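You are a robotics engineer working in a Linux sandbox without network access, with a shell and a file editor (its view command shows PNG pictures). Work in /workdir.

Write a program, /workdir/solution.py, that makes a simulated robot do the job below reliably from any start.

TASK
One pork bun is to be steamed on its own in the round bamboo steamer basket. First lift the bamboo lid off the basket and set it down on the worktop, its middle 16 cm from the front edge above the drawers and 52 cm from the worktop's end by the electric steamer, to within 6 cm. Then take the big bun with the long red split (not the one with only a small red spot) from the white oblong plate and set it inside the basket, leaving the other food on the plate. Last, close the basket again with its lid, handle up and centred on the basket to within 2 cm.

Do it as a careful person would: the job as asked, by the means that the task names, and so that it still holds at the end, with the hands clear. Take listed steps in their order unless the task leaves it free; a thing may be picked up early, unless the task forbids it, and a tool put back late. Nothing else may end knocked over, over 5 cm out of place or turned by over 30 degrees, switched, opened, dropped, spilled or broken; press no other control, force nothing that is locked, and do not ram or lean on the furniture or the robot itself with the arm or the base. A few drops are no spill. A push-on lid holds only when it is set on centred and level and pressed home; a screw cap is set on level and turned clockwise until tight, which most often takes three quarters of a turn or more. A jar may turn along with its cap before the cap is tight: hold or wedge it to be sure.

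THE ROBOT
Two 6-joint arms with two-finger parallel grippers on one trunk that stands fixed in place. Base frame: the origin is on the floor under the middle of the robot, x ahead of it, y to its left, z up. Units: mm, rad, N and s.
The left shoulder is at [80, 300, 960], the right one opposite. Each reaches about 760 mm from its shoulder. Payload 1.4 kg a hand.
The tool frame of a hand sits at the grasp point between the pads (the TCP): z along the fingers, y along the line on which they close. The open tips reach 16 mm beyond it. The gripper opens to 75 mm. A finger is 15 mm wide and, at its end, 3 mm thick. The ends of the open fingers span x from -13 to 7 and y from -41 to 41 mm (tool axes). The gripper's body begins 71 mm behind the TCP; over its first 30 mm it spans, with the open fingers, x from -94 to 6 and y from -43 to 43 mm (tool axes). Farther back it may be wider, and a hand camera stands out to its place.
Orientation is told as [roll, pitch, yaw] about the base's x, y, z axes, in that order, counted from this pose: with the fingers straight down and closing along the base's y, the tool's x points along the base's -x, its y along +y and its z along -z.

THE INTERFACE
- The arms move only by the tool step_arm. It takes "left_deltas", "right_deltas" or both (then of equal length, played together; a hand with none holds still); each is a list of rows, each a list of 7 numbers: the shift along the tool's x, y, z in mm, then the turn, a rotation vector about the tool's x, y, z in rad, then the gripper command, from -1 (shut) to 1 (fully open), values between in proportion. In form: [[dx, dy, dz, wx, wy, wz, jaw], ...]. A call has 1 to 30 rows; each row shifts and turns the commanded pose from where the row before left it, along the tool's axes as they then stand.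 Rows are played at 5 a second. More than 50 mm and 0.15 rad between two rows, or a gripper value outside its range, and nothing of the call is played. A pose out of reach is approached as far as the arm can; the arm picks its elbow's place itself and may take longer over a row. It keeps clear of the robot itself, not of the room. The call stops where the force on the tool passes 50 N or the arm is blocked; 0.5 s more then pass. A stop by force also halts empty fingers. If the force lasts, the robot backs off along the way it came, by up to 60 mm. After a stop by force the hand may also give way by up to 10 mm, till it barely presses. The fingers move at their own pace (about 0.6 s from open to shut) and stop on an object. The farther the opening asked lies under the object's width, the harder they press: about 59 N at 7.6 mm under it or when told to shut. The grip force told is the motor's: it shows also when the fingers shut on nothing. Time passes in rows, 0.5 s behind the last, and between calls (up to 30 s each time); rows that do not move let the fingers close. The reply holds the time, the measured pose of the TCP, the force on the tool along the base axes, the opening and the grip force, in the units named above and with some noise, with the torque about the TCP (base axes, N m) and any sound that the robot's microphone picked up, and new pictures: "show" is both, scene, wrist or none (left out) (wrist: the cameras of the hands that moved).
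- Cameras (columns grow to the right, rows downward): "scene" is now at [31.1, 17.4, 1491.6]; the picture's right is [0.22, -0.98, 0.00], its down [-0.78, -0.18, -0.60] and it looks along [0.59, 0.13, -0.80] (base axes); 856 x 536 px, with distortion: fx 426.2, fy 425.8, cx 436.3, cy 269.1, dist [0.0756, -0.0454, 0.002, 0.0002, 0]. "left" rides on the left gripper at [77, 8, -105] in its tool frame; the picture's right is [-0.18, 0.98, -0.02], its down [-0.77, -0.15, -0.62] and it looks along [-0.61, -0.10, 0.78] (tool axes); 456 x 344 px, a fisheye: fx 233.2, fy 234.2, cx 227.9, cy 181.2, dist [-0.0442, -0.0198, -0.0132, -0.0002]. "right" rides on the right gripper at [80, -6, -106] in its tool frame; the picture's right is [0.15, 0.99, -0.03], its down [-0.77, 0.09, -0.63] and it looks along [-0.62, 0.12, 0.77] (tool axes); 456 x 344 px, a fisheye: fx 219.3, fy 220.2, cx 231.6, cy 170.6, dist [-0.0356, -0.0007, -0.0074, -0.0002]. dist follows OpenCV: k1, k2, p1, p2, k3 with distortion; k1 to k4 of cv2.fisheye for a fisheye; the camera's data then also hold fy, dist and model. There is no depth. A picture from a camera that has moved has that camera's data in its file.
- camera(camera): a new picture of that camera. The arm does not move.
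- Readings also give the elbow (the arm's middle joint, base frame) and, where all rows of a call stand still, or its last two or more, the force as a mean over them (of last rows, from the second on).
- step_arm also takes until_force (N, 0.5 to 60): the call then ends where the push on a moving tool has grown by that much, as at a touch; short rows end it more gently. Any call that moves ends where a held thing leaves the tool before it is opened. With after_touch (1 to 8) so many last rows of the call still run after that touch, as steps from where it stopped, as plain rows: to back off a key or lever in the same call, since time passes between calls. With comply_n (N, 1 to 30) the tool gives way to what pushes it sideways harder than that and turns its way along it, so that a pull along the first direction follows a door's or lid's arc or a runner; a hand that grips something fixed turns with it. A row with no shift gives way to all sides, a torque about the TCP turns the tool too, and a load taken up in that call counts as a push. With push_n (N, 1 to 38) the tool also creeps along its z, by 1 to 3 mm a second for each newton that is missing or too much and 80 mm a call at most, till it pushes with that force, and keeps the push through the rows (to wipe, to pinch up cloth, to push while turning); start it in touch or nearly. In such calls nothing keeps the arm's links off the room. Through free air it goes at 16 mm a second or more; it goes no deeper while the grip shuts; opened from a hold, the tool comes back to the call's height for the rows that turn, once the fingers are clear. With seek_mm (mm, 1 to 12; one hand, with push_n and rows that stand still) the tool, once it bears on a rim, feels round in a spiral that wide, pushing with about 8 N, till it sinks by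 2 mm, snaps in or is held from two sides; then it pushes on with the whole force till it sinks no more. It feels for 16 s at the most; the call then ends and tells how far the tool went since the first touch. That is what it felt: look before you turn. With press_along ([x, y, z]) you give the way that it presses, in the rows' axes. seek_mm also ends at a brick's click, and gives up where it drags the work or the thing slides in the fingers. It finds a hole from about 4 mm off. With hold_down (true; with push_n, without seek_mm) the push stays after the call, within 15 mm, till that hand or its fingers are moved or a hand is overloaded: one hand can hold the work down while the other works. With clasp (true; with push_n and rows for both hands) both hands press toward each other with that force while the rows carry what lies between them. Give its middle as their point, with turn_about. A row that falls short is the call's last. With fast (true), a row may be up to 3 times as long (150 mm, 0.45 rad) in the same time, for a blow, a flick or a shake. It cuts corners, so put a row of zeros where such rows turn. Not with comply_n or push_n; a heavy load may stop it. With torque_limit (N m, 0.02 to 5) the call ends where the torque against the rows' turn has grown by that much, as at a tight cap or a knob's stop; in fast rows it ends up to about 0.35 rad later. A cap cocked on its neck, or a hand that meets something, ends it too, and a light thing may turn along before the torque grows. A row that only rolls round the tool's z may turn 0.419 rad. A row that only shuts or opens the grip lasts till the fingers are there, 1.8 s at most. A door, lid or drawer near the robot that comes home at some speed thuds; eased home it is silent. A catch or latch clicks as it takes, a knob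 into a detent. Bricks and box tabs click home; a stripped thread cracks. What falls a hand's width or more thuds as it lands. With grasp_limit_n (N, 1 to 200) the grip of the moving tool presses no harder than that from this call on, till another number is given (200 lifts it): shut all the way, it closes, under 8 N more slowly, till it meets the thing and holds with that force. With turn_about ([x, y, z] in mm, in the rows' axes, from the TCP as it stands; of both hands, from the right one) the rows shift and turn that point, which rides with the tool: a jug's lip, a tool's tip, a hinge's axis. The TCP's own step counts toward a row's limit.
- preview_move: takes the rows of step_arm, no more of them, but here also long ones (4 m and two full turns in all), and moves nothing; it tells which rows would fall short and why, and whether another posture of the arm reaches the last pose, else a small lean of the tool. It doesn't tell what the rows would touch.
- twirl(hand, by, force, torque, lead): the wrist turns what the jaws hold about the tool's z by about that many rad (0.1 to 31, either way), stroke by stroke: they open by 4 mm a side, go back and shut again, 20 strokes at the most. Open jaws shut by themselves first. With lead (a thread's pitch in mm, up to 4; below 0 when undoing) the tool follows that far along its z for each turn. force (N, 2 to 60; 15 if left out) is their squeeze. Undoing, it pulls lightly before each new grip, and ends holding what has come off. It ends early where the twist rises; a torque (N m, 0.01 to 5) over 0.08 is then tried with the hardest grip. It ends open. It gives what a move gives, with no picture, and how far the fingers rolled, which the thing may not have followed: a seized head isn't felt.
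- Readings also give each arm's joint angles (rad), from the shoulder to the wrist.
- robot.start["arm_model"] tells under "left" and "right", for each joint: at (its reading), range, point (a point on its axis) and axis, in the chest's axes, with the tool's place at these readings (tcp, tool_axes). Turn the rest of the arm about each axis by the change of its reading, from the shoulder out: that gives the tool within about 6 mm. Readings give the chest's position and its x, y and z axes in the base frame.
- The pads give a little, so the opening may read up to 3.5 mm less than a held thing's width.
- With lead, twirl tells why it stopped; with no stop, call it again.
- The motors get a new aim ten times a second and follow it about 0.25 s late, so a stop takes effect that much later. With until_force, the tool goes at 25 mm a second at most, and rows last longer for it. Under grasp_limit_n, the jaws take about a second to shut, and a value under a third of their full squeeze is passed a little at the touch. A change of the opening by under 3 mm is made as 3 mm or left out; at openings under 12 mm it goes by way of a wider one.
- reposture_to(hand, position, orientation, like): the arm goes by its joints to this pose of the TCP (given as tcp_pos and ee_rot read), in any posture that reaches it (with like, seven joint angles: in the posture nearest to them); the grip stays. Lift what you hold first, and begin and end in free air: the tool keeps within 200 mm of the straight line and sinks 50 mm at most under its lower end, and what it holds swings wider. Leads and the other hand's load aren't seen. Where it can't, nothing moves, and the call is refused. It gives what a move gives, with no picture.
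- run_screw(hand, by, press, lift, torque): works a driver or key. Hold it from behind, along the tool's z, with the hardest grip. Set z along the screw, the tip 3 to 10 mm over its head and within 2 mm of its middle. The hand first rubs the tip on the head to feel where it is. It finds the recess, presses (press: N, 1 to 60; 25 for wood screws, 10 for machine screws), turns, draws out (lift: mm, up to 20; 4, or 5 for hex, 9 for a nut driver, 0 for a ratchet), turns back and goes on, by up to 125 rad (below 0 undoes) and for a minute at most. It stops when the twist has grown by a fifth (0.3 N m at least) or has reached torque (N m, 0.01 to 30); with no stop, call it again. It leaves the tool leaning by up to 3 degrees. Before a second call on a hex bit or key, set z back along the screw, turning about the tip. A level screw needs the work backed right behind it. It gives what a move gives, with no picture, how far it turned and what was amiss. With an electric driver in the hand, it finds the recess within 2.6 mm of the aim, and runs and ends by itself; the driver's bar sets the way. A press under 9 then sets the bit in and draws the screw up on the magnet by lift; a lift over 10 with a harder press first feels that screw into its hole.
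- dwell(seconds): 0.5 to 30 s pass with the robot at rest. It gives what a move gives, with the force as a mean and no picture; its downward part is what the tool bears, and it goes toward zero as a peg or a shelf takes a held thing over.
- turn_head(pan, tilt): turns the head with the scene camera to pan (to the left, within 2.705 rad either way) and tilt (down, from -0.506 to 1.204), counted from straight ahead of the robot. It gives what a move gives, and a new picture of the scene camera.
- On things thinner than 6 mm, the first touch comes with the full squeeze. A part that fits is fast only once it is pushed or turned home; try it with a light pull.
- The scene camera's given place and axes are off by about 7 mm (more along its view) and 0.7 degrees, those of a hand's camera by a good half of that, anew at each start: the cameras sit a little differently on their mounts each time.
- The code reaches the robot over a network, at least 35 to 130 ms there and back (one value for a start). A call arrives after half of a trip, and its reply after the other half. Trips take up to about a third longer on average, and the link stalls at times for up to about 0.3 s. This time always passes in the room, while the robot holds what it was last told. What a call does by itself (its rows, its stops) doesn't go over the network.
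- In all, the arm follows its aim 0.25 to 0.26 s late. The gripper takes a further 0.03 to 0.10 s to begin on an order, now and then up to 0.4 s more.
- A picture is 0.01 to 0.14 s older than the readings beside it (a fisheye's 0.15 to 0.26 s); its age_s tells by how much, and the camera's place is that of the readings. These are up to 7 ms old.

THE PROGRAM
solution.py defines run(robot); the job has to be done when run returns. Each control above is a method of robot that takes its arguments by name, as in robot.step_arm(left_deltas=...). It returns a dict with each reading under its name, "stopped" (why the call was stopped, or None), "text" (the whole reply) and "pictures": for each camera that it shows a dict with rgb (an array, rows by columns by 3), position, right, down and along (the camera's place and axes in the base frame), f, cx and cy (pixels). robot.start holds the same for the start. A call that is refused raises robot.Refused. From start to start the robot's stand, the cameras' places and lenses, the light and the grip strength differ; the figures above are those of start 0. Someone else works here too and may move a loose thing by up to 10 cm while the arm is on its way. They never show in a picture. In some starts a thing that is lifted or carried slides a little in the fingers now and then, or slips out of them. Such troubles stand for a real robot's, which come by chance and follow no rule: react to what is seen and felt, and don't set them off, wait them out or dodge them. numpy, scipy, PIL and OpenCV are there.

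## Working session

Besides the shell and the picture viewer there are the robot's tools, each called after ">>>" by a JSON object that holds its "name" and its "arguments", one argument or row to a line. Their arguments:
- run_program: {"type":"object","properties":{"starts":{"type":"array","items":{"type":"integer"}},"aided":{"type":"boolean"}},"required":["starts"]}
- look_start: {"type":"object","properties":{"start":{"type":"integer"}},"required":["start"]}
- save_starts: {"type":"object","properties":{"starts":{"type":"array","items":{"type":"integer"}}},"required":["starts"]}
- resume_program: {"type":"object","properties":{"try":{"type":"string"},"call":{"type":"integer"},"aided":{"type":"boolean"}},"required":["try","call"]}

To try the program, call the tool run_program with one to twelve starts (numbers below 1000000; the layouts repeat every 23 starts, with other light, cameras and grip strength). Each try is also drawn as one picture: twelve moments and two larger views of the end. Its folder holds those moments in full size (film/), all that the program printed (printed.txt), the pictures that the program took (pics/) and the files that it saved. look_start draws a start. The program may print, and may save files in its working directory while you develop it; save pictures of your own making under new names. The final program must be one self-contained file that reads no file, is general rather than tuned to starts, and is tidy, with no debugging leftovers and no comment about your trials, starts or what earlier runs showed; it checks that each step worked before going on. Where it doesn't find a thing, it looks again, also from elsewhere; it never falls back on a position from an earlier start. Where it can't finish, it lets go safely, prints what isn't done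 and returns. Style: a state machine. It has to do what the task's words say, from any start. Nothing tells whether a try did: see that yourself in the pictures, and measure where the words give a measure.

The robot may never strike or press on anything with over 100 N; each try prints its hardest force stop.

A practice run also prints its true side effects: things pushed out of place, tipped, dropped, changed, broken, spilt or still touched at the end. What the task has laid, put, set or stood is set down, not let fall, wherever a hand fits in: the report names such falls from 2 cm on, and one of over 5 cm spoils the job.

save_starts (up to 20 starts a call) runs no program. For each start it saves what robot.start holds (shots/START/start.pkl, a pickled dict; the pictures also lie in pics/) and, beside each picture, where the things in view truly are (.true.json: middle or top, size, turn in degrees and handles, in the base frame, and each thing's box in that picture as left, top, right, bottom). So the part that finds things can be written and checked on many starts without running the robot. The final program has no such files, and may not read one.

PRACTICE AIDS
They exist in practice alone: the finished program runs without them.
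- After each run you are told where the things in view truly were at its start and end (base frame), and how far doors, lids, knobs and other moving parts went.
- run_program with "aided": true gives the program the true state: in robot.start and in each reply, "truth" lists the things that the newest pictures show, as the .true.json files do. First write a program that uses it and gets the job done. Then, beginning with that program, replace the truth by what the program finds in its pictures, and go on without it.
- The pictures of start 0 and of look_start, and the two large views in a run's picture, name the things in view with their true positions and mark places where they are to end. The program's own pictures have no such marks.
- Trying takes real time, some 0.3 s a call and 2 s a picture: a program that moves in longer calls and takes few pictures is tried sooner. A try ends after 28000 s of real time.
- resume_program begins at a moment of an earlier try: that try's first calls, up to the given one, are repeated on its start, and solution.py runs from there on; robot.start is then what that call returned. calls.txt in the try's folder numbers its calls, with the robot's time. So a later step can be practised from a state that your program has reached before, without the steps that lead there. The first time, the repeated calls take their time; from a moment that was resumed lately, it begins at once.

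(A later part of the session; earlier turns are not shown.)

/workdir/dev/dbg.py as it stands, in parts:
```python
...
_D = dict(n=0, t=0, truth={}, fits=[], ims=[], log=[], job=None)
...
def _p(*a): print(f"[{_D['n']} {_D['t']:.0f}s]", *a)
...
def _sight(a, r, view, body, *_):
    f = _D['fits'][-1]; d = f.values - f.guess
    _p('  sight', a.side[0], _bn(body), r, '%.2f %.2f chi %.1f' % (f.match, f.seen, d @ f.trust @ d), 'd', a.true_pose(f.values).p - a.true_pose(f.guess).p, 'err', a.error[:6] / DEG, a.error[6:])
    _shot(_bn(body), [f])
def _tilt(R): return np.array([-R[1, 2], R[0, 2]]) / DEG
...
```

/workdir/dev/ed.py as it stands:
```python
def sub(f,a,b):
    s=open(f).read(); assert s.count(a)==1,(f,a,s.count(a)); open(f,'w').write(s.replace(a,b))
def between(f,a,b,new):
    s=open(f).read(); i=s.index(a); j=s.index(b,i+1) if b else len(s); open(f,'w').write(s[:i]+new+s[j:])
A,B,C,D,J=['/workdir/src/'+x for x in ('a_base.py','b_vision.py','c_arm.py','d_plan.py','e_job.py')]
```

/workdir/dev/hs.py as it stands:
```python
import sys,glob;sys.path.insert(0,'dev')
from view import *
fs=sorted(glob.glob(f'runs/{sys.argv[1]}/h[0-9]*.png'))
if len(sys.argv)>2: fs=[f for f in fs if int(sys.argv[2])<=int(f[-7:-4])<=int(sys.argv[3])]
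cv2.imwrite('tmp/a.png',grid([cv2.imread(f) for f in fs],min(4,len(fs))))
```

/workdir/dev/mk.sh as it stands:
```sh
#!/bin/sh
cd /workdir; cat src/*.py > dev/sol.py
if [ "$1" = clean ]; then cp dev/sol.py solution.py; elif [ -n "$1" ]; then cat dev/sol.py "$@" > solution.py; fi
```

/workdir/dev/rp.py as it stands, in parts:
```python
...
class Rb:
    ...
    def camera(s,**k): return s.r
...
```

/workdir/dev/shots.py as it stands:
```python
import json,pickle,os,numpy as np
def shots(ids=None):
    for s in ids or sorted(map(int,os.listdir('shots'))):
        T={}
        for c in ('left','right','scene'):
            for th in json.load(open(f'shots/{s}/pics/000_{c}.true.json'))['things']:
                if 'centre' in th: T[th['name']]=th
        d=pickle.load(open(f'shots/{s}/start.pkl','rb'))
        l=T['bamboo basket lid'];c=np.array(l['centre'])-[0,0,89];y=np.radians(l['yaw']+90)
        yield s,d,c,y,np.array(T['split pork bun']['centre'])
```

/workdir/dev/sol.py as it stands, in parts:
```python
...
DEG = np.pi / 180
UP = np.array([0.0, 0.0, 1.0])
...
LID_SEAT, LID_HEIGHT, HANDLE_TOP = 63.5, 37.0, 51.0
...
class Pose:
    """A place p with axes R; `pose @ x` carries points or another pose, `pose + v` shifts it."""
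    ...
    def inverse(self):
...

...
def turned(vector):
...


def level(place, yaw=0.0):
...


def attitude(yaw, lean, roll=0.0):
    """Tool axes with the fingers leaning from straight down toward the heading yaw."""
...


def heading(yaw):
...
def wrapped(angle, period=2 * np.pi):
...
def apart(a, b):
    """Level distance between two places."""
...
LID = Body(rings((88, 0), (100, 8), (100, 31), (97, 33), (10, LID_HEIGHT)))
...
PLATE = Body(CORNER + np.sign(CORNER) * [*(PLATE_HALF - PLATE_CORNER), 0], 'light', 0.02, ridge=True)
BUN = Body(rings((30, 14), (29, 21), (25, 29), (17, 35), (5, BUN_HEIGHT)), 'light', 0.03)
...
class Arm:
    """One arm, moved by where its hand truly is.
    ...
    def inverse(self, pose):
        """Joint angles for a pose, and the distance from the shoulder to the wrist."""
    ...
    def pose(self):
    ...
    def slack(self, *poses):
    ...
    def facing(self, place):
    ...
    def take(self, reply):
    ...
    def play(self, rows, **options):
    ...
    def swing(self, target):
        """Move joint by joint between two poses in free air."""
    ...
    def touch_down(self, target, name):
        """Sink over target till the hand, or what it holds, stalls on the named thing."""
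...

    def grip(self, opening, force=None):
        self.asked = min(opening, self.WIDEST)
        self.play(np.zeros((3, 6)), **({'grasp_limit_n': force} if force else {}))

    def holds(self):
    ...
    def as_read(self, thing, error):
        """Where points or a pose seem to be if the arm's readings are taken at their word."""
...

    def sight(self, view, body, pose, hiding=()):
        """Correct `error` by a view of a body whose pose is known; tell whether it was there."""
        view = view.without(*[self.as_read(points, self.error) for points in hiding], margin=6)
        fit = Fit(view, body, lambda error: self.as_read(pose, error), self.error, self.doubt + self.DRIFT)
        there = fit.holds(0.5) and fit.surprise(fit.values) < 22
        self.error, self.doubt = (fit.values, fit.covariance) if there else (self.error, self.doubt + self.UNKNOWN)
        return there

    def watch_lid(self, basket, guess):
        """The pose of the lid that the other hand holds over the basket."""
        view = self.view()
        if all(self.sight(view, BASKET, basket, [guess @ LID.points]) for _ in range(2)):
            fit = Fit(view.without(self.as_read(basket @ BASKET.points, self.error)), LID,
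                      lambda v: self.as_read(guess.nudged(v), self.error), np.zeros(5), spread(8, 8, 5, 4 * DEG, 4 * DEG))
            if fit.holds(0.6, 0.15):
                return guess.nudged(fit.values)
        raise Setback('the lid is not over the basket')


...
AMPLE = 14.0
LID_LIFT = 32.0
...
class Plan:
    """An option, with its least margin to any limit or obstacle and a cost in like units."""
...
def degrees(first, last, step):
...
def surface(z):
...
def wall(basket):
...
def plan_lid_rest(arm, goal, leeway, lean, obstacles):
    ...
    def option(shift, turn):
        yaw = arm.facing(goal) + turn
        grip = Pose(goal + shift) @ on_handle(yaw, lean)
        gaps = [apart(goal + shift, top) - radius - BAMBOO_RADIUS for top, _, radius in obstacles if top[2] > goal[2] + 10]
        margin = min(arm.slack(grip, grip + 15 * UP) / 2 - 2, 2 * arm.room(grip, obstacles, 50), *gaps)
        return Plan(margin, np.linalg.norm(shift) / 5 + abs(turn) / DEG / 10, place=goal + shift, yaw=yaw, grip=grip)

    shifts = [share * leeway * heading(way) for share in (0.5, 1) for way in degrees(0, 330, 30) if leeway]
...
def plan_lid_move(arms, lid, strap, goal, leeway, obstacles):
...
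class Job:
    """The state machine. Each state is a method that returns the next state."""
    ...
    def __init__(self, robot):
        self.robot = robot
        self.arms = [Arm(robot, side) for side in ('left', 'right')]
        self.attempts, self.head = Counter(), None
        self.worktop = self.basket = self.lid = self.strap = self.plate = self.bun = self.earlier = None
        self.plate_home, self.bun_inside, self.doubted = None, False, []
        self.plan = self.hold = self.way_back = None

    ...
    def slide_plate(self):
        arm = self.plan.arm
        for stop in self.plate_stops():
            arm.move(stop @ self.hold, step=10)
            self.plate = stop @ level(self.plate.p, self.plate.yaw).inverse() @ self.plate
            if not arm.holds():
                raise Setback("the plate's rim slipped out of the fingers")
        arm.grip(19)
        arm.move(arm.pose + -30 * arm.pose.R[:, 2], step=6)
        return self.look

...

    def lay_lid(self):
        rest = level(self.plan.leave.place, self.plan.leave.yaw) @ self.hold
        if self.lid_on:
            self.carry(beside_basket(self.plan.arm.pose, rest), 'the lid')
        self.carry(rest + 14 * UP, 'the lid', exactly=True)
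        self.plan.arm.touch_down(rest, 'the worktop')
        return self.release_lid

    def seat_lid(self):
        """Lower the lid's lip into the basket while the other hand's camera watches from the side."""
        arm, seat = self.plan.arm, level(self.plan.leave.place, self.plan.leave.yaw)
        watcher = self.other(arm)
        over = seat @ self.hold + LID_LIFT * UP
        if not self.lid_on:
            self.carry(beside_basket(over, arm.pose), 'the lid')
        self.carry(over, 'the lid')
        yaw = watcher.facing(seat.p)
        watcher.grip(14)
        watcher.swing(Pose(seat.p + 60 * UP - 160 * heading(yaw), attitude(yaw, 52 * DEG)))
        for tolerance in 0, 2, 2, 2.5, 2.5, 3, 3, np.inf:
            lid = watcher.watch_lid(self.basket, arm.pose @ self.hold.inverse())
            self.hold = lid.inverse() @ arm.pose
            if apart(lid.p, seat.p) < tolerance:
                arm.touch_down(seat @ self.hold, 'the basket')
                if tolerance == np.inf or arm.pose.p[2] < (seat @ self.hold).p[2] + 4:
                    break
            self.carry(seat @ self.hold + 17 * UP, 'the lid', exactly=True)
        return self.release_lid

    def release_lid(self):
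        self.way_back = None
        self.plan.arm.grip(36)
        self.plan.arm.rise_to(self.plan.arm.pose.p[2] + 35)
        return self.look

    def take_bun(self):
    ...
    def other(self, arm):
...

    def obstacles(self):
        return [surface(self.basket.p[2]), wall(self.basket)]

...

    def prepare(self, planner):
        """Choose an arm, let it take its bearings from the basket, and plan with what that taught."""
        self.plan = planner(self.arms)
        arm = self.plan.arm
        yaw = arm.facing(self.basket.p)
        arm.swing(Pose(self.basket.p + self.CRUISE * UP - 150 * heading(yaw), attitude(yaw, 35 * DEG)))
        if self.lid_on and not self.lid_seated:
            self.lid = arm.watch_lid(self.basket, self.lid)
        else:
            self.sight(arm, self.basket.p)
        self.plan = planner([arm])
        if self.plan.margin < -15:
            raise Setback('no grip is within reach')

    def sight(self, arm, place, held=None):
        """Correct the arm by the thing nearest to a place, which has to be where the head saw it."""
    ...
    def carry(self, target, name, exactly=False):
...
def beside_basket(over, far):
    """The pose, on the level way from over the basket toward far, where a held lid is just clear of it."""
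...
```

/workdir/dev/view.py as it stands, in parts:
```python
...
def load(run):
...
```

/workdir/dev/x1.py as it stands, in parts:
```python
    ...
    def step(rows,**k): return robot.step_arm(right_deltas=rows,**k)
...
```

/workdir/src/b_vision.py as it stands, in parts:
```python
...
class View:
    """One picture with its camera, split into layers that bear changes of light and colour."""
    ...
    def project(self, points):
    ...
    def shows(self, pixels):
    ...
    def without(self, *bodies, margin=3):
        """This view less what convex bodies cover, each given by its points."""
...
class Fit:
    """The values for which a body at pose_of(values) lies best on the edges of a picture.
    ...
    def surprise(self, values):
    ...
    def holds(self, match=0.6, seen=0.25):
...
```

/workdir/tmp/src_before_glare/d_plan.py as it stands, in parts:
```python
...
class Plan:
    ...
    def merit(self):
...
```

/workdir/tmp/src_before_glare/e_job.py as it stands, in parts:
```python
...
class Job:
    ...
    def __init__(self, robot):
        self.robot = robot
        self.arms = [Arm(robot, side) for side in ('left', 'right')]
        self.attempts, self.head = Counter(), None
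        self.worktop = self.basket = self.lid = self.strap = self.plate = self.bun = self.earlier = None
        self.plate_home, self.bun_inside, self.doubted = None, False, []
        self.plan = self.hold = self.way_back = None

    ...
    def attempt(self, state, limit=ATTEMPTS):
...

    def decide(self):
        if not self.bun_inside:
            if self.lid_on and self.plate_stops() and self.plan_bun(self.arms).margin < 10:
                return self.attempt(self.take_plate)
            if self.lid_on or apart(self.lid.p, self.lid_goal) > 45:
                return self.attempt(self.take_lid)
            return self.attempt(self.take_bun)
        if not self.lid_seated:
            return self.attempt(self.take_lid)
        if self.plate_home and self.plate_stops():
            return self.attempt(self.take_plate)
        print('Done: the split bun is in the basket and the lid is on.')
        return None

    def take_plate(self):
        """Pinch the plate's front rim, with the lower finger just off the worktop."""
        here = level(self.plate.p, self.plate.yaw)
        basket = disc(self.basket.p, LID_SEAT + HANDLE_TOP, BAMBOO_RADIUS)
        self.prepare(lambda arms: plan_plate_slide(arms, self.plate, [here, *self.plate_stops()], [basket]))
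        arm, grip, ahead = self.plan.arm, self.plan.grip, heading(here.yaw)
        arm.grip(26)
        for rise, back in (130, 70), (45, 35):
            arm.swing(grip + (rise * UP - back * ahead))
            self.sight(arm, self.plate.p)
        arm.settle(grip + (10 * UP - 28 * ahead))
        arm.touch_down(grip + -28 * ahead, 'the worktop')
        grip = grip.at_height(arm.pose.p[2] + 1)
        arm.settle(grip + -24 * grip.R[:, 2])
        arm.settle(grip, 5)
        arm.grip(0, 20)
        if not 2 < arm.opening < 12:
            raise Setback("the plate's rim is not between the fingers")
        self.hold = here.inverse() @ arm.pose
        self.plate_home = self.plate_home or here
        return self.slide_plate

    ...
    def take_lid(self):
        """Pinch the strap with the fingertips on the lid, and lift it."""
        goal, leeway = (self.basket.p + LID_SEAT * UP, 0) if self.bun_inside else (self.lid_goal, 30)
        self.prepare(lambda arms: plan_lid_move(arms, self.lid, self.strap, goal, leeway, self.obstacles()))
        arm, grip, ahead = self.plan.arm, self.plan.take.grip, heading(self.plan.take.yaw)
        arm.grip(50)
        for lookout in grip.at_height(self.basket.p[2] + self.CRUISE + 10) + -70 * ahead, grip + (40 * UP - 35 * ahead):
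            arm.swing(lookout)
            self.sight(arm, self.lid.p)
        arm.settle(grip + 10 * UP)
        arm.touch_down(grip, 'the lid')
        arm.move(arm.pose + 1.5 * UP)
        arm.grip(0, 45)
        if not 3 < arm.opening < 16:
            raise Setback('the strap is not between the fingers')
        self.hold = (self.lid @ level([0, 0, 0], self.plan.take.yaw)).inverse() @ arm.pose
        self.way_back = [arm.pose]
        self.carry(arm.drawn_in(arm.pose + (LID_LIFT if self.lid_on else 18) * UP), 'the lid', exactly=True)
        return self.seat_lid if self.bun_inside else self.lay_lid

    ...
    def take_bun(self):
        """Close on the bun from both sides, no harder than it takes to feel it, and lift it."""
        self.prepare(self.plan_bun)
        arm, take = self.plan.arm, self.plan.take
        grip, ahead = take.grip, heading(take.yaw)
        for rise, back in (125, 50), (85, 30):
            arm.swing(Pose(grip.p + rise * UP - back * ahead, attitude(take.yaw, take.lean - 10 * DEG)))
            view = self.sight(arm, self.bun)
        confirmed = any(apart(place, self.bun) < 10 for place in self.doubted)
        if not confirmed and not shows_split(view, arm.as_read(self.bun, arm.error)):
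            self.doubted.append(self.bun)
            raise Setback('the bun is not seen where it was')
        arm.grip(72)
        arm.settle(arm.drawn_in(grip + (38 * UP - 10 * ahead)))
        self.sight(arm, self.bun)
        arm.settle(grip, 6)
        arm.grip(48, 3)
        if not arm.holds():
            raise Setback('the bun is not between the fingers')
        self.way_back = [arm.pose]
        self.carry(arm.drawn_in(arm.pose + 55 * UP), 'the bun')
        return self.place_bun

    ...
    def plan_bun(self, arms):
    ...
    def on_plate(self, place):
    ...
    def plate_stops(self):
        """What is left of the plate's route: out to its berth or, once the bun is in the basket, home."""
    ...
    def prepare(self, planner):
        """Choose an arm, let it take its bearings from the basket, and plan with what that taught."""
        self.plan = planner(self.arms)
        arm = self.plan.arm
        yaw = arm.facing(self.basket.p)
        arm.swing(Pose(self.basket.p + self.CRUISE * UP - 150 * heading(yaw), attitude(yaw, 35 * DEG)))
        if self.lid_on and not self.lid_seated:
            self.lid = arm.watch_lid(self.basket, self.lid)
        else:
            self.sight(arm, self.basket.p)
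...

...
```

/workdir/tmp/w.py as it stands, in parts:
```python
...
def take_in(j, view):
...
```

```bash
cd /workdir && export OMP_NUM_THREADS=1 && cat > tmp/e.py <<'E'
import sys;sys.path.insert(0,'dev')
from ed import *
between(J,"    def lay_lid(self):","    def release_lid(",'''    def lay_lid(self):
        arm, rest = self.plan.arm, self.holding_lid_at(self.plan.leave.place)
        if self.lid_on:
            self.carry(beside_basket(arm.pose, rest), 'the lid')
        self.carry(rest + 14 * UP, 'the lid', exactly=True)
        arm.touch_down(rest, 'the worktop')
        return self.release_lid

    def seat_lid(self):
        """Lower the lid's lip into the basket while the other hand's camera watches from the side.

        If the lip comes down on the rim, the next tries aim a little to each side.
        """
        arm, seat = self.plan.arm, self.plan.leave.place
        watcher, over = self.other(arm), self.holding_lid_at(seat + LID_LIFT * UP)
        if not self.lid_on:
            self.carry(beside_basket(over, arm.pose), 'the lid')
        self.carry(over, 'the lid')
        yaw = watcher.facing(seat)
        watcher.grip(14)
        watcher.swing(Pose(seat + 60 * UP - 160 * heading(yaw), attitude(yaw, 54 * DEG)))
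        for aim in level(seat, yaw) @ [(0, 0, 0), (3.5, 0, 0), (-3.5, 0, 0), (0, 3, 0), (0, -3, 0), (0, 0, 0)]:
            for tolerance in 0, 2, 2.5, 3, np.inf:
                lid = watcher.watch_lid(self.basket, arm.pose @ self.hold.inverse())
                self.hold = lid.inverse() @ arm.pose
                if apart(lid.p, aim) < tolerance:
                    break
                self.carry(self.holding_lid_at(aim + 20 * UP), 'the lid', exactly=True)
            seated = self.holding_lid_at(aim)
            arm.touch_down(seated, 'the basket')
            if arm.pose.p[2] < seated.p[2] + 4:
                break
        return self.release_lid

''')
sub(J,"    def obstacles(self):",'''    def holding_lid_at(self, place):
        """The hand's pose that has the held lid at a place, as level as the arm's reach allows."""
        upright = level(place, self.plan.leave.yaw).R
        poses = [Pose(place, upright @ turned([0, -tilt, 0])) @ self.hold for tilt in degrees(0, 8, 1)]
        return max(poses, key=lambda pose: min(self.plan.arm.slack(pose), AMPLE))

    def obstacles(self):''')
sub(D,'''        return Plan(margin, np.linalg.norm(shift) / 5 + abs(turn) / DEG / 10, place=goal + shift, yaw=yaw, grip=grip)
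''','''        cost = np.linalg.norm(shift) / 5 + abs(turn) / DEG / 10 + max(0, 60 - arm.slack(grip)) / 10
        return Plan(margin, cost, place=goal + shift, yaw=yaw, grip=grip)
''')
sub(C,'''        self.play(np.zeros((3, 6)), **({'grasp_limit_n': force} if force else {}))
''','''        with suppress(Setback):
            self.play(np.zeros((3, 6)), **({'grasp_limit_n': force} if force else {}))
''')
sub(C,'''    def grip(self, opening, force=None):
''','''    def grip(self, opening, force=None):
        """Set the opening. Something soft that gives way may stop the call; the readings tell the outcome."""
''')
E
python3 tmp/e.py && dev/mk.sh dev/dbg.py && cat > dev/t_plan.py <<'E'
import sys,time;sys.path.insert(0,'dev')
from sol import *
from shots import *
np.set_printoptions(precision=0,suppress=True,linewidth=200)
class Rb: pass
r=lambda x:int(round(x))
for s,d,c,y,b in shots([int(a) for a in sys.argv[1:]] or range(23)):
    rb=Rb();rb.start=d;arms=[Arm(rb,'left'),Arm(rb,'right')];k=Pose(c);w=level(c,y)@Pose([-165,250,0]);goal=w@[160,-520,0]
    obs=[surface(c[2]),wall(k)];t=time.time()
    p=plan_lid_move(arms,k+LID_SEAT*UP,y+np.pi/2,goal,30,obs)
    txt=f'{s} {c[:2]} off {p.arm.side[0]} m{r(p.take.margin)}/{r(p.leave.margin)} sl{r(p.arm.slack(p.leave.grip))} lean{r(p.lean/DEG)} askew{r(wrapped(p.take.yaw-y-np.pi/2,np.pi)/DEG)} sh{r(apart(p.leave.place,goal))}'
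    p=plan_lid_move(arms,Pose(p.leave.place),p.leave.yaw,c+LID_SEAT*UP,0,obs)
    print(txt,f'| on {p.arm.side[0]} m{r(p.take.margin)}/{r(p.leave.margin)} sl{r(p.arm.slack(p.leave.grip))} lean{r(p.lean/DEG)}',round(time.time()-t,1))
E
python3 dev/t_plan.py
```

```text
0 [542. 127.] off l m18/21 sl61 lean64 askew6 sh0 | on l m16/52 sl116 lean54 1.4
1 [517. 130.] off l m21/25 sl60 lean58 askew6 sh0 | on l m20/50 sl110 lean50 1.4
2 [570. 140.] off l m24/15 sl38 lean64 askew9 sh0 | on l m17/56 sl115 lean60 1.5
3 [480. 105.] off l m31/26 sl62 lean58 askew0 sh0 | on l m22/52 sl109 lean50 1.4
4 [553. 107.] off l m20/19 sl59 lean64 askew12 sh0 | on l m15/47 sl106 lean54 1.4
5 [485.  83.] off r m18/31 sl66 lean56 askew-6 sh0 | on r m73/25 sl63 lean52 1.4
6 [589. 172.] off l m15/15 sl46 lean64 askew12 sh15 | on l m17/46 sl104 lean58 1.4
7 [504.  73.] off r m19/18 sl65 lean62 askew-6 sh0 | on r m61/23 sl59 lean54 1.4
8 [488. 135.] off l m25/25 sl61 lean56 askew0 sh0 | on l m28/52 sl108 lean50 1.4
9 [483. 142.] off l m34/25 sl59 lean54 askew0 sh0 | on l m35/48 sl100 lean50 1.4
10 [542. 114.] off l m22/16 sl58 lean62 askew12 sh0 | on l m20/49 sl111 lean54 1.4
11 [558. 210.] off l m14/32 sl74 lean56 askew21 sh0 | on l m41/43 sl99 lean50 1.4
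12 [628. -37.] off r m16/21 sl113 lean64 askew-33 sh0 | on r m21/25 sl60 lean64 1.3
13 [506. 142.] off l m20/26 sl63 lean56 askew6 sh0 | on l m30/50 sl109 lean50 1.3
14 [494.  65.] off r m17/31 sl66 lean54 askew-6 sh0 | on r m75/23 sl58 lean50 1.3
15 [526. 209.] off l m19/23 sl56 lean52 askew9 sh0 | on l m40/51 sl113 lean50 1.3
16 [452. 126.] off l m23/28 sl66 lean50 askew3 sh0 | on l m57/47 sl97 lean50 1.3
17 [473. 113.] off l m39/26 sl61 lean58 askew0 sh0 | on l m21/50 sl108 lean50 1.3
18 [530. 209.] off l m22/26 sl62 lean54 askew9 sh0 | on l m38/52 sl113 lean50 1.3
19 [458. 128.] off l m20/29 sl69 lean50 askew3 sh0 | on l m60/46 sl97 lean50 1.3
20 [462.  99.] off r m17/31 sl66 lean56 askew-6 sh0 | on r m74/24 sl60 lean52 1.3
21 [472. 132.] off l m29/23 sl55 lean52 askew0 sh0 | on l m39/48 sl100 lean50 1.4
22 [485. 110.] off l m42/26 sl61 lean60 askew0 sh0 | on l m14/51 sl111 lean50 1.4
```

>>> {"name": "run_program", "arguments": {
  "starts": [16,3],
  "aided": true
}}

```text
start 16: the program ran to its end; ended at 382 s after 220 calls; force stops 0; side effects: none; picture: runs/033_start16/film.png
truly, at the start (base frame, mm): bamboo basket lid middle [452.0, 126.0, 995.0], turned -91.0 degrees; front worktop strip top [423.0, -453.0, 906.0], turned -91.0 degrees; split pork bun middle [629.0, -18.0, 929.0]; bamboo steamer middle [452.0, 126.0, 942.0], turned -91.0 degrees; steamer timer knob middle [633.0, 249.0, 979.0], turned to 0.0 degrees (shut 0.0, open 270.0); keep-warm button middle [640.0, 196.0, 961.0], slid to -0.0 (shut 0.0, open 2.0); start button middle [639.0, 161.0, 961.0], slid to -0.0 (shut 0.0, open 2.0); top middle unit pan drawer middle [532.0, -455.0, 775.0], slid to 0.0 (shut 0.0, open 475.0); top left unit drawer middle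 [539.0, 95.0, 776.0], slid to 0.0 (shut 0.0, open 475.0)
truly, at the end (base frame, mm): bamboo basket lid middle [453.0, -146.0, 932.0], turned -47.0 degrees; front worktop strip top [423.0, -453.0, 906.0], turned -91.0 degrees; split pork bun middle [632.0, -10.0, 929.0]; bamboo steamer top [469.0, 74.0, 922.0], turned -92.0 degrees; bamboo steamer middle [469.0, 74.0, 942.0], turned -92.0 degrees; top middle unit pan drawer middle [532.0, -455.0, 775.0], slid to 0.0 (shut 0.0, open 475.0); dutch oven lid middle [706.0, -389.0, 1064.0], turned -53.0 degrees; dutch oven middle [706.0, -389.0, 997.0], turned -53.0 degrees
truly, parts that move: steamer timer knob turns from 0 (shut) to 270 (open) degrees: 0 at the start, 0 to 0 on the way, 0 at the end; keep-warm button slides from 0 (shut) to 2 (open) mm: -0 at the start, -0 to -0 on the way, -0 at the end; start button slides from 0 (shut) to 2 (open) mm: -0 at the start, -0 to -0 on the way, -0 at the end; top middle unit pan drawer slides from 0 (shut) to 475 (open) mm: 0 at the start, 0 to 0 on the way, 0 at the end; top left unit drawer slides from 0 (shut) to 475 (open) mm: 0 at the start, 0 to 0 on the way, 0 at the end; left browning dial turns from 0 (shut) to 240 (open) degrees: 48 at the start, 48 to 48 on the way, 48 at the end; right stop button slides from 0 (shut) to 2 (open) mm: -0 at the start, -0 to -0 on the way, -0 at the end; right browning dial turns from 0 (shut) to 240 (open) degrees: 48 at the start, 48 to 48 on the way, 48 at the end
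{'take_lid': 1, 'take_bun': 9, 'recover': 8}
place_bun: the basket is not seen where it was
take_bun: the bun is not seen where it was
take_bun: the plate is not seen where it was
take_bun: the plate is not seen where it was
take_bun: the plate is not seen where it was
take_bun: the plate is not seen where it was
take_bun: the plate is not seen where it was
take_bun: the plate is not seen where it was
Not done: the split bun is not in the basket.
Not done: the lid is not back on the basket.
The job is given up.

start 3: the program ran to its end; ended at 329 s after 194 calls; force stops 0; side effects: none; picture: runs/033_start3/film.png
truly, at the start (base frame, mm): bamboo basket lid middle [480.0, 105.0, 990.0], turned -89.0 degrees; front worktop strip top [463.0, -475.0, 902.0], turned -89.0 degrees; split pork bun middle [660.0, -36.0, 925.0]; bamboo steamer middle [480.0, 105.0, 937.0], turned -89.0 degrees; steamer timer knob middle [659.0, 231.0, 975.0], turned to 0.0 degrees (shut 0.0, open 270.0); keep-warm button middle [667.0, 179.0, 957.0], slid to -0.0 (shut 0.0, open 2.0); start button middle [667.0, 144.0, 957.0], slid to -0.0 (shut 0.0, open 2.0); top middle unit pan drawer middle [573.0, -475.0, 771.0], slid to 0.0 (shut 0.0, open 475.0); top left unit drawer middle [568.0, 75.0, 772.0], slid to 0.0 (shut 0.0, open 475.0)
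truly, at the end (base frame, mm): bamboo basket lid middle [484.0, 105.0, 990.0], turned -136.0 degrees; front worktop strip top [463.0, -475.0, 902.0], turned -89.0 degrees; split pork bun middle [482.0, 110.0, 934.0]; bamboo steamer middle [481.0, 105.0, 937.0], turned -90.0 degrees; top middle unit pan drawer middle [573.0, -475.0, 771.0], slid to 0.0 (shut 0.0, open 475.0)
truly, parts that move: steamer timer knob turns from 0 (shut) to 270 (open) degrees: 0 at the start, 0 to 0 on the way, 0 at the end; keep-warm button slides from 0 (shut) to 2 (open) mm: -0 at the start, -0 to -0 on the way, -0 at the end; start button slides from 0 (shut) to 2 (open) mm: -0 at the start, -0 to -0 on the way, -0 at the end; top middle unit pan drawer slides from 0 (shut) to 475 (open) mm: 0 at the start, 0 to 0 on the way, 0 at the end; top left unit drawer slides from 0 (shut) to 475 (open) mm: 0 at the start, 0 to 0 on the way, 0 at the end; left browning dial turns from 0 (shut) to 240 (open) degrees: 48 at the start, 48 to 48 on the way, 48 at the end; right stop button slides from 0 (shut) to 2 (open) mm: -0 at the start, -0 to -0 on the way, -0 at the end; left reheat button slides from 0 (shut) to 2 (open) mm: -0 at the start, -0 to -0 on the way, -0 at the end
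{'take_plate': 2, 'take_lid': 2, 'take_bun': 1}
Done: the split bun is in the basket and the lid is on.
```

```bash
cd /workdir && awk '{n=substr($1,2)+0} n>=48 && n<=160 || substr($1,1,1)!="["' runs/033_start16/out.txt | sed 's/  */ /g; s/\[ /[/g' | grep -v "grip . [0-9.]* [0-9.]* 0.[01]" | cut -c1-170; python3 dev/hs.py 033_start16 50 135
```

```text
[48 83s] mount r [0.3 -1.8 2.9] ['0.68', '0.57']
[48 83s] sight r BASKET True 0.94 0.81 chi 2.4 d [-2.1 -20. -13.3] err [-0.5 0.3 0.5 3. -2.1 0.5] [0.2 -4.4 -3.3]
[48 83s] plan_bun_move right m 7 take m7 y-5 l51 leave m14 y46 l36
[51 89s] sight r PLATE True 0.95 0.97 chi 7.1 d [8.5 1.7 -7. ] err [-0.2 0.7 0.7 1.5 -0.1 -0.4] [7.4 -12.5 -7.8]
[54 91s] sight r PLATE True 0.88 0.99 chi 0.6 d [1.6 -0.4 -1.3] err [-0.3 0.7 0.6 1.1 0.1 -0.6] [7.6 -13.7 -9.6]
[55 93s] grip r 72 71.9 0.2
[59 97s] sight r PLATE True 0.99 0.88 chi 1.5 d [3.2 -3.1 -0.5] err [-0.5 0.7 0.5 0.9 0.5 -0.8] [9.3 -15.8 -11.2]
[63 104s] grip r 48 47.9 1.1
[64 105s] PLACE_BUN
[68 111s] sight r BASKET False 0.03 0.53 chi 0.4 d [-1.5 -0. -2.1] err [-0.5 0.7 0.5 0.9 0.5 -0.8] [9.3 -15.8 -11.2]
place_bun: the basket is not seen where it was
[68 111s] RECOVER
[75 127s] basket [182.1 -300.1 0. ] lid [171.3 -521. 0. ] [-0. 0.] strap -44 plate [377.4 -437.9] 2.4 bun [346.4 -382.7 6. ]
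[75 127s] truth D [163.9 -505.5 38.8] y-47.0 t0 B [341.7 -368. 35.8] yNone t K [177.9 -285.4 48.8] y-92.0 t0
[75 127s] TAKE_BUN
[75 127s] plan_bun_move left m 11 take m11 y-17 l54 leave m14 y-30 l36
[78 137s] mount l [0. 0. 0.] ['0.63', '0.36']
[78 137s] sight l BASKET True 0.96 0.70 chi 7.7 d [9.2 2.2 -1.2] err [-0.4 -0.5 -0.1 -3.4 -0.1 -0.9] [0.6 -12.6 -20. ]
[78 137s] plan_bun_move left m 11 take m11 y-17 l54 leave m14 y-30 l36
[81 144s] mount l [-6.5 0.8 7.4] ['0.68', '0.65']
[81 144s] sight l PLATE True 0.83 0.78 chi 3.9 d [0. 2.6 -5.4] err [0.4 -0.1 -0.2 -3.1 -0.1 -2. ] [-2.7 -16.5 -21.3]
[84 146s] sight l PLATE True 0.92 0.66 chi 0.3 d [-2.1 -0.3 1. ] err [0.4 -0.2 -0.2 -3. -0.3 -2.1] [-4. -16.3 -20.4]
take_bun: the bun is not seen where it was
[84 146s] RECOVER
[90 157s] basket [182. -299.9 0. ] lid [171.3 -521. 0. ] [-0. 0.] strap -46 plate [377.4 -437.8] 2.3 bun [345.8 -382.6 6. ]
[90 157s] truth D [163.9 -505.5 38.8] y-47.0 t0 B [341.7 -368. 35.8] yNone t K [177.9 -285.4 48.8] y-92.0 t0
[90 157s] TAKE_BUN
[90 157s] plan_bun_move left m 10 take m10 y-17 l54 leave m14 y-30 l36
[93 168s] sight l BASKET True 0.93 0.71 chi 2.5 d [-3.5 0.7 4.3] err [0.5 -0.1 -0.2 -3.3 -0.2 -2. ] [-9.1 -15.8 -16.7]
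[93 168s] plan_bun_move left m 10 take m10 y-17 l54 leave m14 y-30 l36
[96 174s] sight l PLATE True 0.83 0.75 chi 2.6 d [4.1 -0.9 -3. ] err [0.6 0.1 -0. -3.2 -0.2 -2.2] [-5.7 -18.1 -15.7]
[99 177s] sight l PLATE True 0.94 0.68 chi 0.3 d [-1.2 -1.2 -0.4] err [0.6 0.2 -0. -3.3 -0.4 -2. ] [-6.8 -18.1 -16.2]
[107 185s] sight l PLATE False 0.00 0.00 chi 0.0 d [0. 0. 0.] err [0.6 0.2 -0. -3.3 -0.4 -2. ] [-6.8 -18.1 -16.2]
take_bun: the plate is not seen where it was
[107 185s] RECOVER
[113 196s] basket [182. -299.8 0. ] lid [171.3 -521. 0. ] [-0. 0.] strap -46 plate [377.4 -437.8] 2.4 bun [346.3 -382.8 6. ]
[113 196s] truth D [163.9 -505.5 38.8] y-47.0 t0 B [341.7 -368. 35.8] yNone t K [177.9 -285.4 48.8] y-92.0 t0
[113 196s] TAKE_BUN
[113 196s] plan_bun_move left m 11 take m11 y-17 l54 leave m14 y-30 l36
[116 207s] sight l BASKET True 0.99 0.72 chi 0.8 d [-4.5 3. 1.8] err [0.5 -0.4 -0.1 -3.7 -0.1 -1.3] [-12.4 -15.9 -18. ]
[116 207s] plan_bun_move left m 11 take m11 y-23 l54 leave m14 y-30 l36
[119 214s] sight l PLATE True 0.81 0.73 chi 4.6 d [3.2 -3.3 -3.3] err [0.8 0.2 0.2 -3.5 0.2 -2.4] [-9.8 -21.4 -13.5]
[122 216s] sight l PLATE True 0.93 0.68 chi 0.2 d [0.8 -0.5 -1.3] err [0.8 0.3 0.3 -3.5 0.1 -2.3] [-9. -21.4 -14.2]
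[130 225s] sight l PLATE False 0.00 0.00 chi 0.0 d [0. 0. 0.] err [0.8 0.3 0.3 -3.5 0.1 -2.3] [-9. -21.4 -14.2]
take_bun: the plate is not seen where it was
[130 225s] RECOVER
[136 236s] basket [182. -299.9 0. ] lid [171.3 -520.9 0. ] [-0. 0.] strap -46 plate [377.4 -437.8] 2.3 bun [346.4 -382.8 6. ]
[136 236s] truth D [163.9 -505.5 38.8] y-47.0 t0 B [341.7 -368. 35.8] yNone t K [177.9 -285.4 48.8] y-92.0 t0
[136 236s] TAKE_BUN
[136 236s] plan_bun_move left m 11 take m11 y-17 l54 leave m14 y-30 l36
[139 246s] sight l BASKET True 1.00 0.72 chi 0.9 d [-4.5 2.4 2.4] err [0.7 -0.3 0.3 -4. 0.5 -1.3] [-14.9 -20. -15.6]
[139 246s] plan_bun_move left m 11 take m11 y-23 l54 leave m14 y-30 l36
[142 253s] sight l PLATE True 0.91 0.75 chi 2.3 d [2.4 -1.4 -3.6] err [1. 0.3 0.5 -4.2 0.4 -2.3] [-14.8 -22.9 -12.3]
[145 255s] sight l PLATE True 0.92 0.66 chi 0.5 d [1.4 -1.1 -1. ] err [1. 0.3 0.5 -3.9 0.4 -2.3] [-12.4 -24.2 -13. ]
[151 262s] sight l PLATE False 0.00 0.00 chi 0.0 d [0. 0. 0.] err [1. 0.3 0.5 -3.9 0.4 -2.3] [-12.4 -24.2 -13. ]
take_bun: the plate is not seen where it was
[151 262s] RECOVER
[157 272s] basket [182. -300. 0.] lid [171.3 -521. 0. ] [-0. 0.] strap -46 plate [377.4 -437.8] 2.3 bun [346.6 -382.6 6. ]
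[157 272s] truth D [163.9 -505.5 38.8] y-47.0 t0 B [341.7 -368. 35.8] yNone t K [177.9 -285.4 48.8] y-92.0 t0
[157 272s] TAKE_BUN
[157 272s] plan_bun_move left m 11 take m11 y-17 l54 leave m14 y-30 l36
[160 283s] sight l BASKET True 0.97 0.72 chi 0.7 d [-4. 2.4 2.7] err [1. -0.2 0.5 -4.4 0.5 -1.9] [-17.4 -22.1 -13.9]
[160 283s] plan_bun_move left m 11 take m11 y-23 l54 leave m14 y-30 l36
take_bun: the plate is not seen where it was
take_bun: the plate is not seen where it was
take_bun: the plate is not seen where it was
Not done: the split bun is not in the basket.
Not done: the lid is not back on the basket.
The job is given up.
```

View /workdir/tmp/a.png

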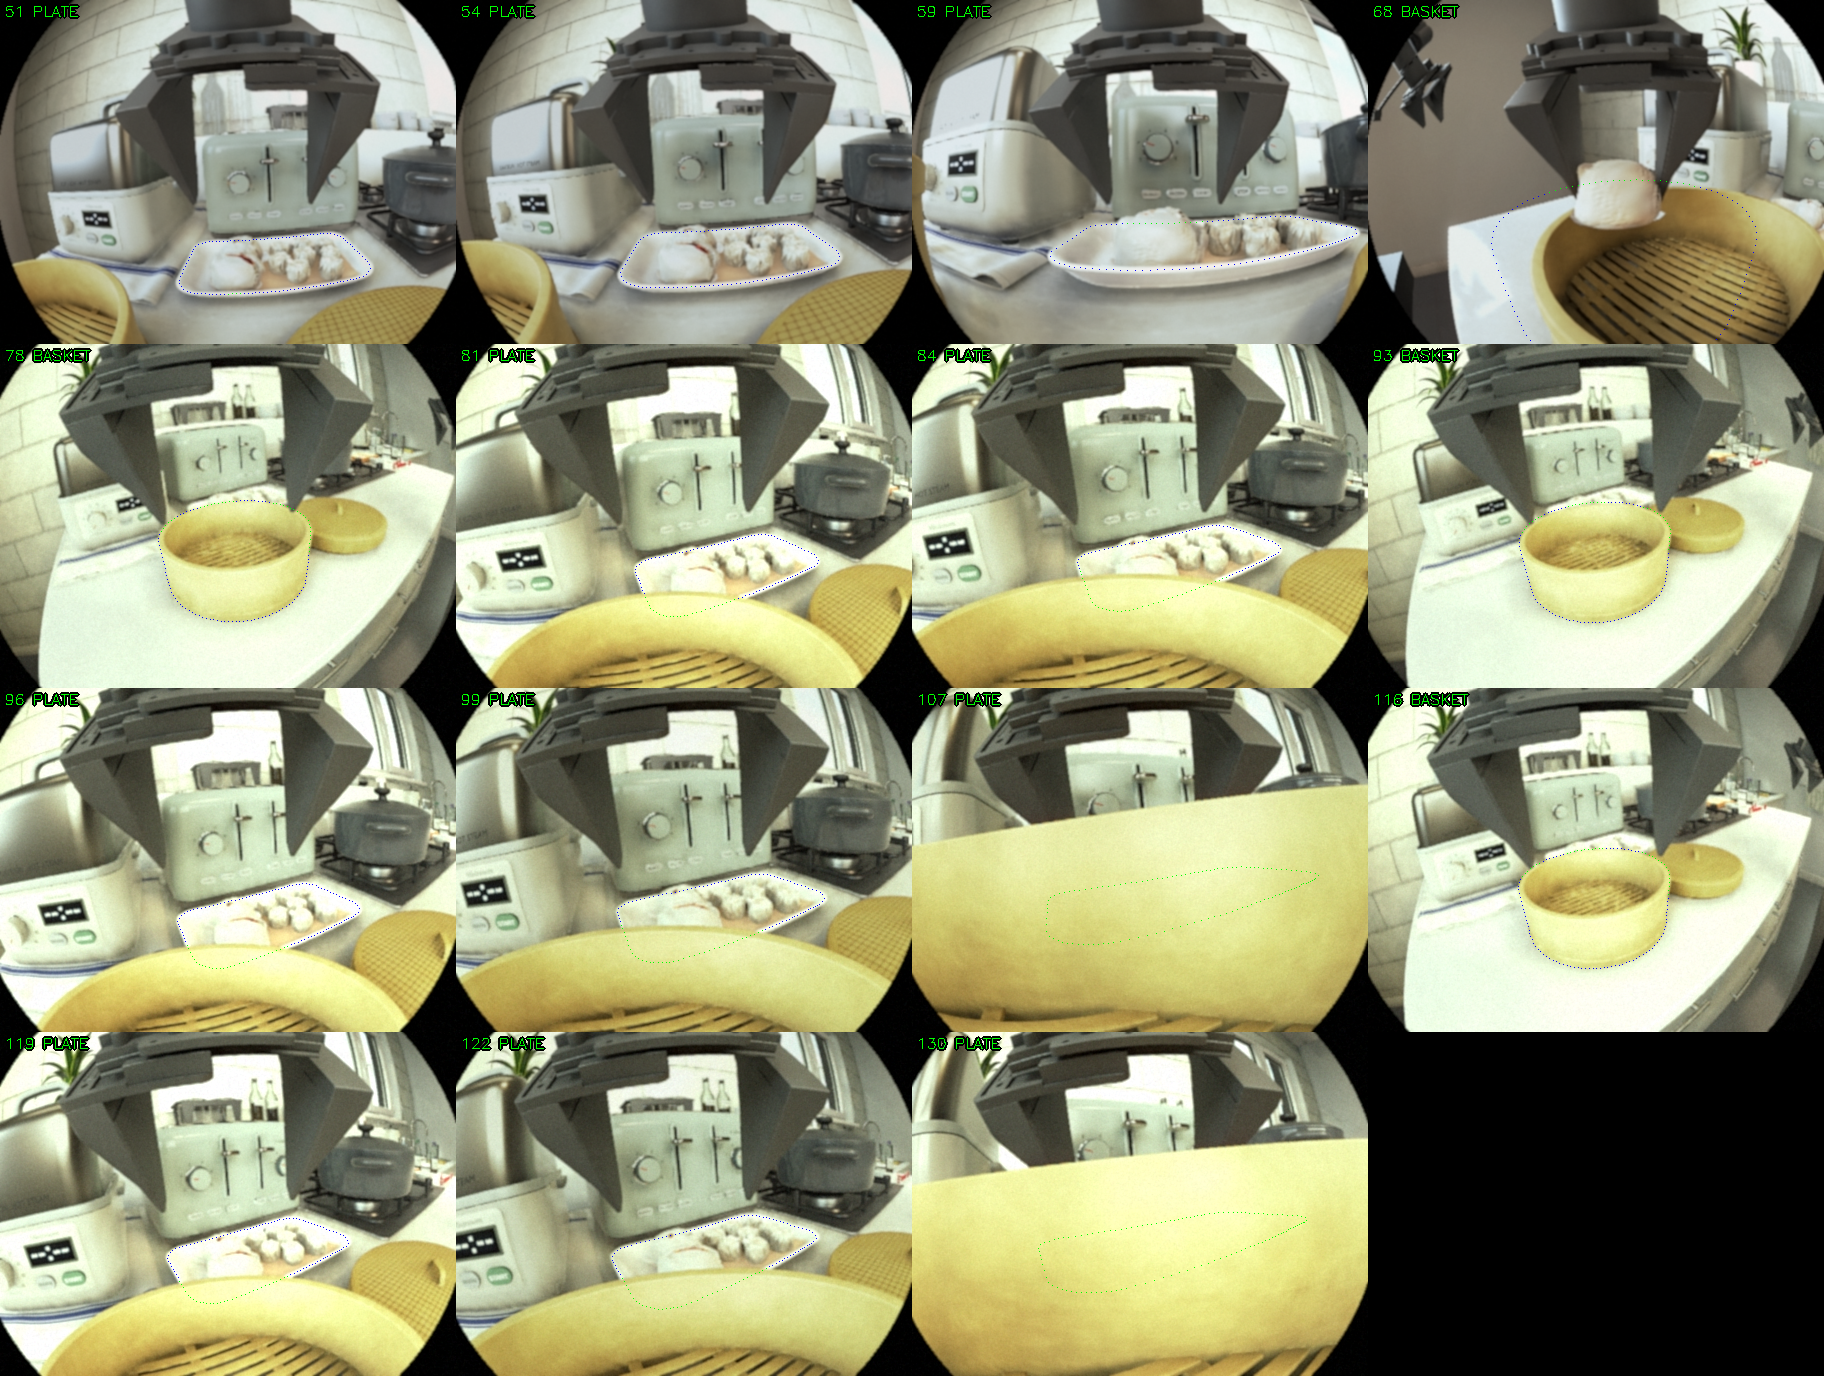

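```bash
cd /workdir && export OMP_NUM_THREADS=1 && cat > tmp/e.py <<'E'
import sys;sys.path.insert(0,'dev')
from ed import *
between(C,"    def sight(self","    def watch_lid(",'''    def sight(self, view, body, pose, hiding=()):
        """Correct `error` by a view of a body whose pose is known; false if the view shows it gone."""
        view = view.without(*[self.as_read(points, self.error) for points in hiding], margin=6)
        outline = body.outline(self.as_read(pose, self.error).inverse() @ view.camera.p)
        if view.shows(view.project(self.as_read(pose @ outline, self.error))).mean() < 0.3:
            return True
        fit = Fit(view, body, lambda error: self.as_read(pose, error), self.error, self.doubt + self.DRIFT)
        there = fit.holds(0.5, 0.2) and fit.surprise(fit.values) < 22
        self.error, self.doubt = (fit.values, fit.covariance) if there else (self.error, self.doubt + self.UNKNOWN)
        return there

''')
between(J,"    def prepare(self","        arm = self.plan.arm\n        yaw",'''    def prepare(self, planner):
        """Choose an arm, rather not one that keeps failing, let it take its bearings, and plan anew."""
        plans = [planner(arm) for arm in self.arms]
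        self.plan = max(plans, key=lambda plan: plan.merit() - 5 * self.setbacks[plan.arm] * (plan.margin > 0))
''')
sub(J,"self.plan = planner([arm])","self.plan = planner(arm)")
sub(J,"self.attempts, self.head = Counter(), None","self.attempts, self.setbacks, self.head = Counter(), Counter(), None")
E
sed -n '/def plan_lid_move/,/^def plan_bun_grip/p' src/d_plan.py >/dev/null; echo ok
```

```text
ok
```

```bash
cd /workdir && export OMP_NUM_THREADS=1 && cat > tmp/e.py <<'E'
import sys;sys.path.insert(0,'dev')
from ed import *
between(C,"    def sight(self","    def watch_lid(",'''    def sight(self, view, body, pose, hiding=()):
        """Correct `error` by a view of a body whose pose is known; false if the view shows it gone."""
        view = view.without(*[self.as_read(points, self.error) for points in hiding], margin=6)
        expected = self.as_read(pose, self.error)
        if view.shows(view.project(expected @ body.outline(expected.inverse() @ view.camera.p))).mean() < 0.3:
            return True
        fit = Fit(view, body, lambda error: self.as_read(pose, error), self.error, self.doubt + self.DRIFT)
        there = fit.holds(0.5, 0.2) and fit.surprise(fit.values) < 22
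        self.error, self.doubt = (fit.values, fit.covariance) if there else (self.error, self.doubt + self.UNKNOWN)
        return there

''')
between(J,"    def prepare(self","        yaw = arm.facing(self.basket.p)",'''    def prepare(self, thing, planner):
        """Choose an arm, rather not one that has tried this in vain; let it take its bearings, and plan anew."""
        tried = self.tried.setdefault((thing, self.closing), [])
        self.plan = max((planner([arm]) for arm in self.arms), key=lambda plan: plan.merit() - 5 * tried[-3:].count(plan.arm))
        arm = self.plan.arm
        tried.append(arm)
''')
sub(J,"self.attempts, self.head = Counter(), None","self.attempts, self.tried, self.head = Counter(), {}, None")
sub(J,"self.plate_home, self.bun_inside, self.doubted = None, False, []","self.plate_home, self.doubted = None, []\n        self.bun_inside = self.closing = False")
sub(J,"self.prepare(lambda arms: plan_plate_slide","self.prepare(PLATE, lambda arms: plan_plate_slide")
sub(J,"self.prepare(lambda arms: plan_lid_move","self.prepare(LID, lambda arms: plan_lid_move")
sub(J,"self.prepare(self.plan_bun)","self.prepare(BUN, self.plan_bun)")
between(J,"    def decide(self):","        print('Done",'''    def decide(self):
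        """Pick the next step. The plate's way is free only while the lid is on the basket."""
        too_far = (not self.bun_inside and self.on_plate(self.bun) and bool(self.plate_stops())
                   and (self.closing or self.plan_bun(self.arms).margin < (10 if self.lid_on else 0)))
        self.closing = self.bun_inside or too_far
        if not self.closing:
            aside = not self.lid_on and apart(self.lid.p, self.lid_goal) < 45
            return self.attempt(self.take_bun if aside else self.take_lid)
        if not self.lid_seated:
            return self.attempt(self.take_lid)
        if too_far or self.plate_home and self.plate_stops():
            return self.attempt(self.take_plate)
''')
sub(J,"(self.basket.p + LID_SEAT * UP, 0) if self.bun_inside else","(self.basket.p + LID_SEAT * UP, 0) if self.closing else")
sub(J,"return self.seat_lid if self.bun_inside else self.lay_lid","return self.seat_lid if self.closing else self.lay_lid")
sub('dev/dbg.py',"    f = _D['fits'][-1]; d = f.values - f.guess\n","    f = _D['fits'][-1]; d = f.values - f.guess\n    if f.view.layers is not view.layers or len(d) != 9: return _p('  sight hidden')\n")
E
python3 tmp/e.py && dev/mk.sh dev/dbg.py && sed -n 1,62p src/e_job.py
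```

```text
# ---------------------------------------------------------------- the job

class Job:
    """The state machine. Each state is a method that returns the next state."""

    HEAD_POSES = (0.0, 0.8), (0.15, 0.9), (-0.15, 0.85), (0.35, 0.75), (-0.35, 0.75)
    ATTEMPTS = 8
    CRUISE, PLATE_BERTH = 160.0, 260.0

    def __init__(self, robot):
        self.robot = robot
        self.arms = [Arm(robot, side) for side in ('left', 'right')]
        self.attempts, self.tried, self.head = Counter(), {}, None
        self.worktop = self.basket = self.lid = self.strap = self.plate = self.bun = self.earlier = None
        self.plate_home, self.doubted = None, []
        self.bun_inside = self.closing = False
        self.plan = self.hold = self.way_back = None

    def run(self):
        state = self.look
        while state:
            try:
                state = state()
            except (Setback, self.robot.Refused) as setback:
                print(f'{state.__name__}: {setback}')
                state = self.attempt(self.recover, 3 * self.ATTEMPTS)

    def attempt(self, state, limit=ATTEMPTS):
        self.attempts[state.__name__] += 1
        return state if self.attempts[state.__name__] <= limit else self.give_up

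    # states

    def look(self):
        """With the hands out of the way find everything anew, from other head poses if need be."""
        for arm in self.arms:
            self.withdraw(arm)
        for head in self.HEAD_POSES:
            if head != self.head:
                self.robot.turn_head(pan=head[0], tilt=head[1])
                self.head = head
            try:
                self.take_in(View(self.robot.camera(camera='scene')['pictures']['scene']))
                return self.decide
            except Setback as setback:
                print(f'look: {setback}')
        return self.give_up

    def decide(self):
        """Pick the next step. The plate's way is free only while the lid is on the basket."""
        too_far = (not self.bun_inside and self.on_plate(self.bun) and bool(self.plate_stops())
                   and (self.closing or self.plan_bun(self.arms).margin < (10 if self.lid_on else 0)))
        self.closing = self.bun_inside or too_far
        if not self.closing:
            aside = not self.lid_on and apart(self.lid.p, self.lid_goal) < 45
            return self.attempt(self.take_bun if aside else self.take_lid)
        if not self.lid_seated:
            return self.attempt(self.take_lid)
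        if too_far or self.plate_home and self.plate_stops():
            return self.attempt(self.take_plate)
        print('Done: the split bun is in the basket and the lid is on.')
        return None
```

```bash
cd /workdir && cat > dev/resume_tail.py <<'E'

_init = Job.__init__
def _resume(j, robot):
    L = pickle.load(open(f'/workdir/runs/{_RUN}/log.pkl', 'rb'))
    robot.start = {**L[0][1], **{k: v for k, v in robot.dwell(seconds=0.5).items() if k != 'pictures'}}
    _init(j, robot)
    heads = [r for n, r in L[1:] if 'scene' in r['pictures'] and 'left_tcp_pos' not in r]
    j.take_in(View(heads[0]['pictures']['scene']))
    if _SLID: j.plate_home = level(j.plate.p, j.plate.yaw); j.plate = None; j.take_in(View(heads[1]['pictures']['scene']))
Job.__init__ = _resume
E
(cat dev/dbg.py dev/resume_tail.py; echo "_RUN='033_start16';_SLID=False") > tmp/w.py; dev/mk.sh tmp/w.py; sed -n 70,77p runs/033_start16/calls.txt | cut -c1-100
```

```text
70 117.6 s step_arm
71 119.2 s step_arm
72 120.8 s step_arm
73 126.2 s step_arm
74 127.0 s reposture_to
75 127.2 s camera
76 136.2 s step_arm
77 137.2 s step_arm
```

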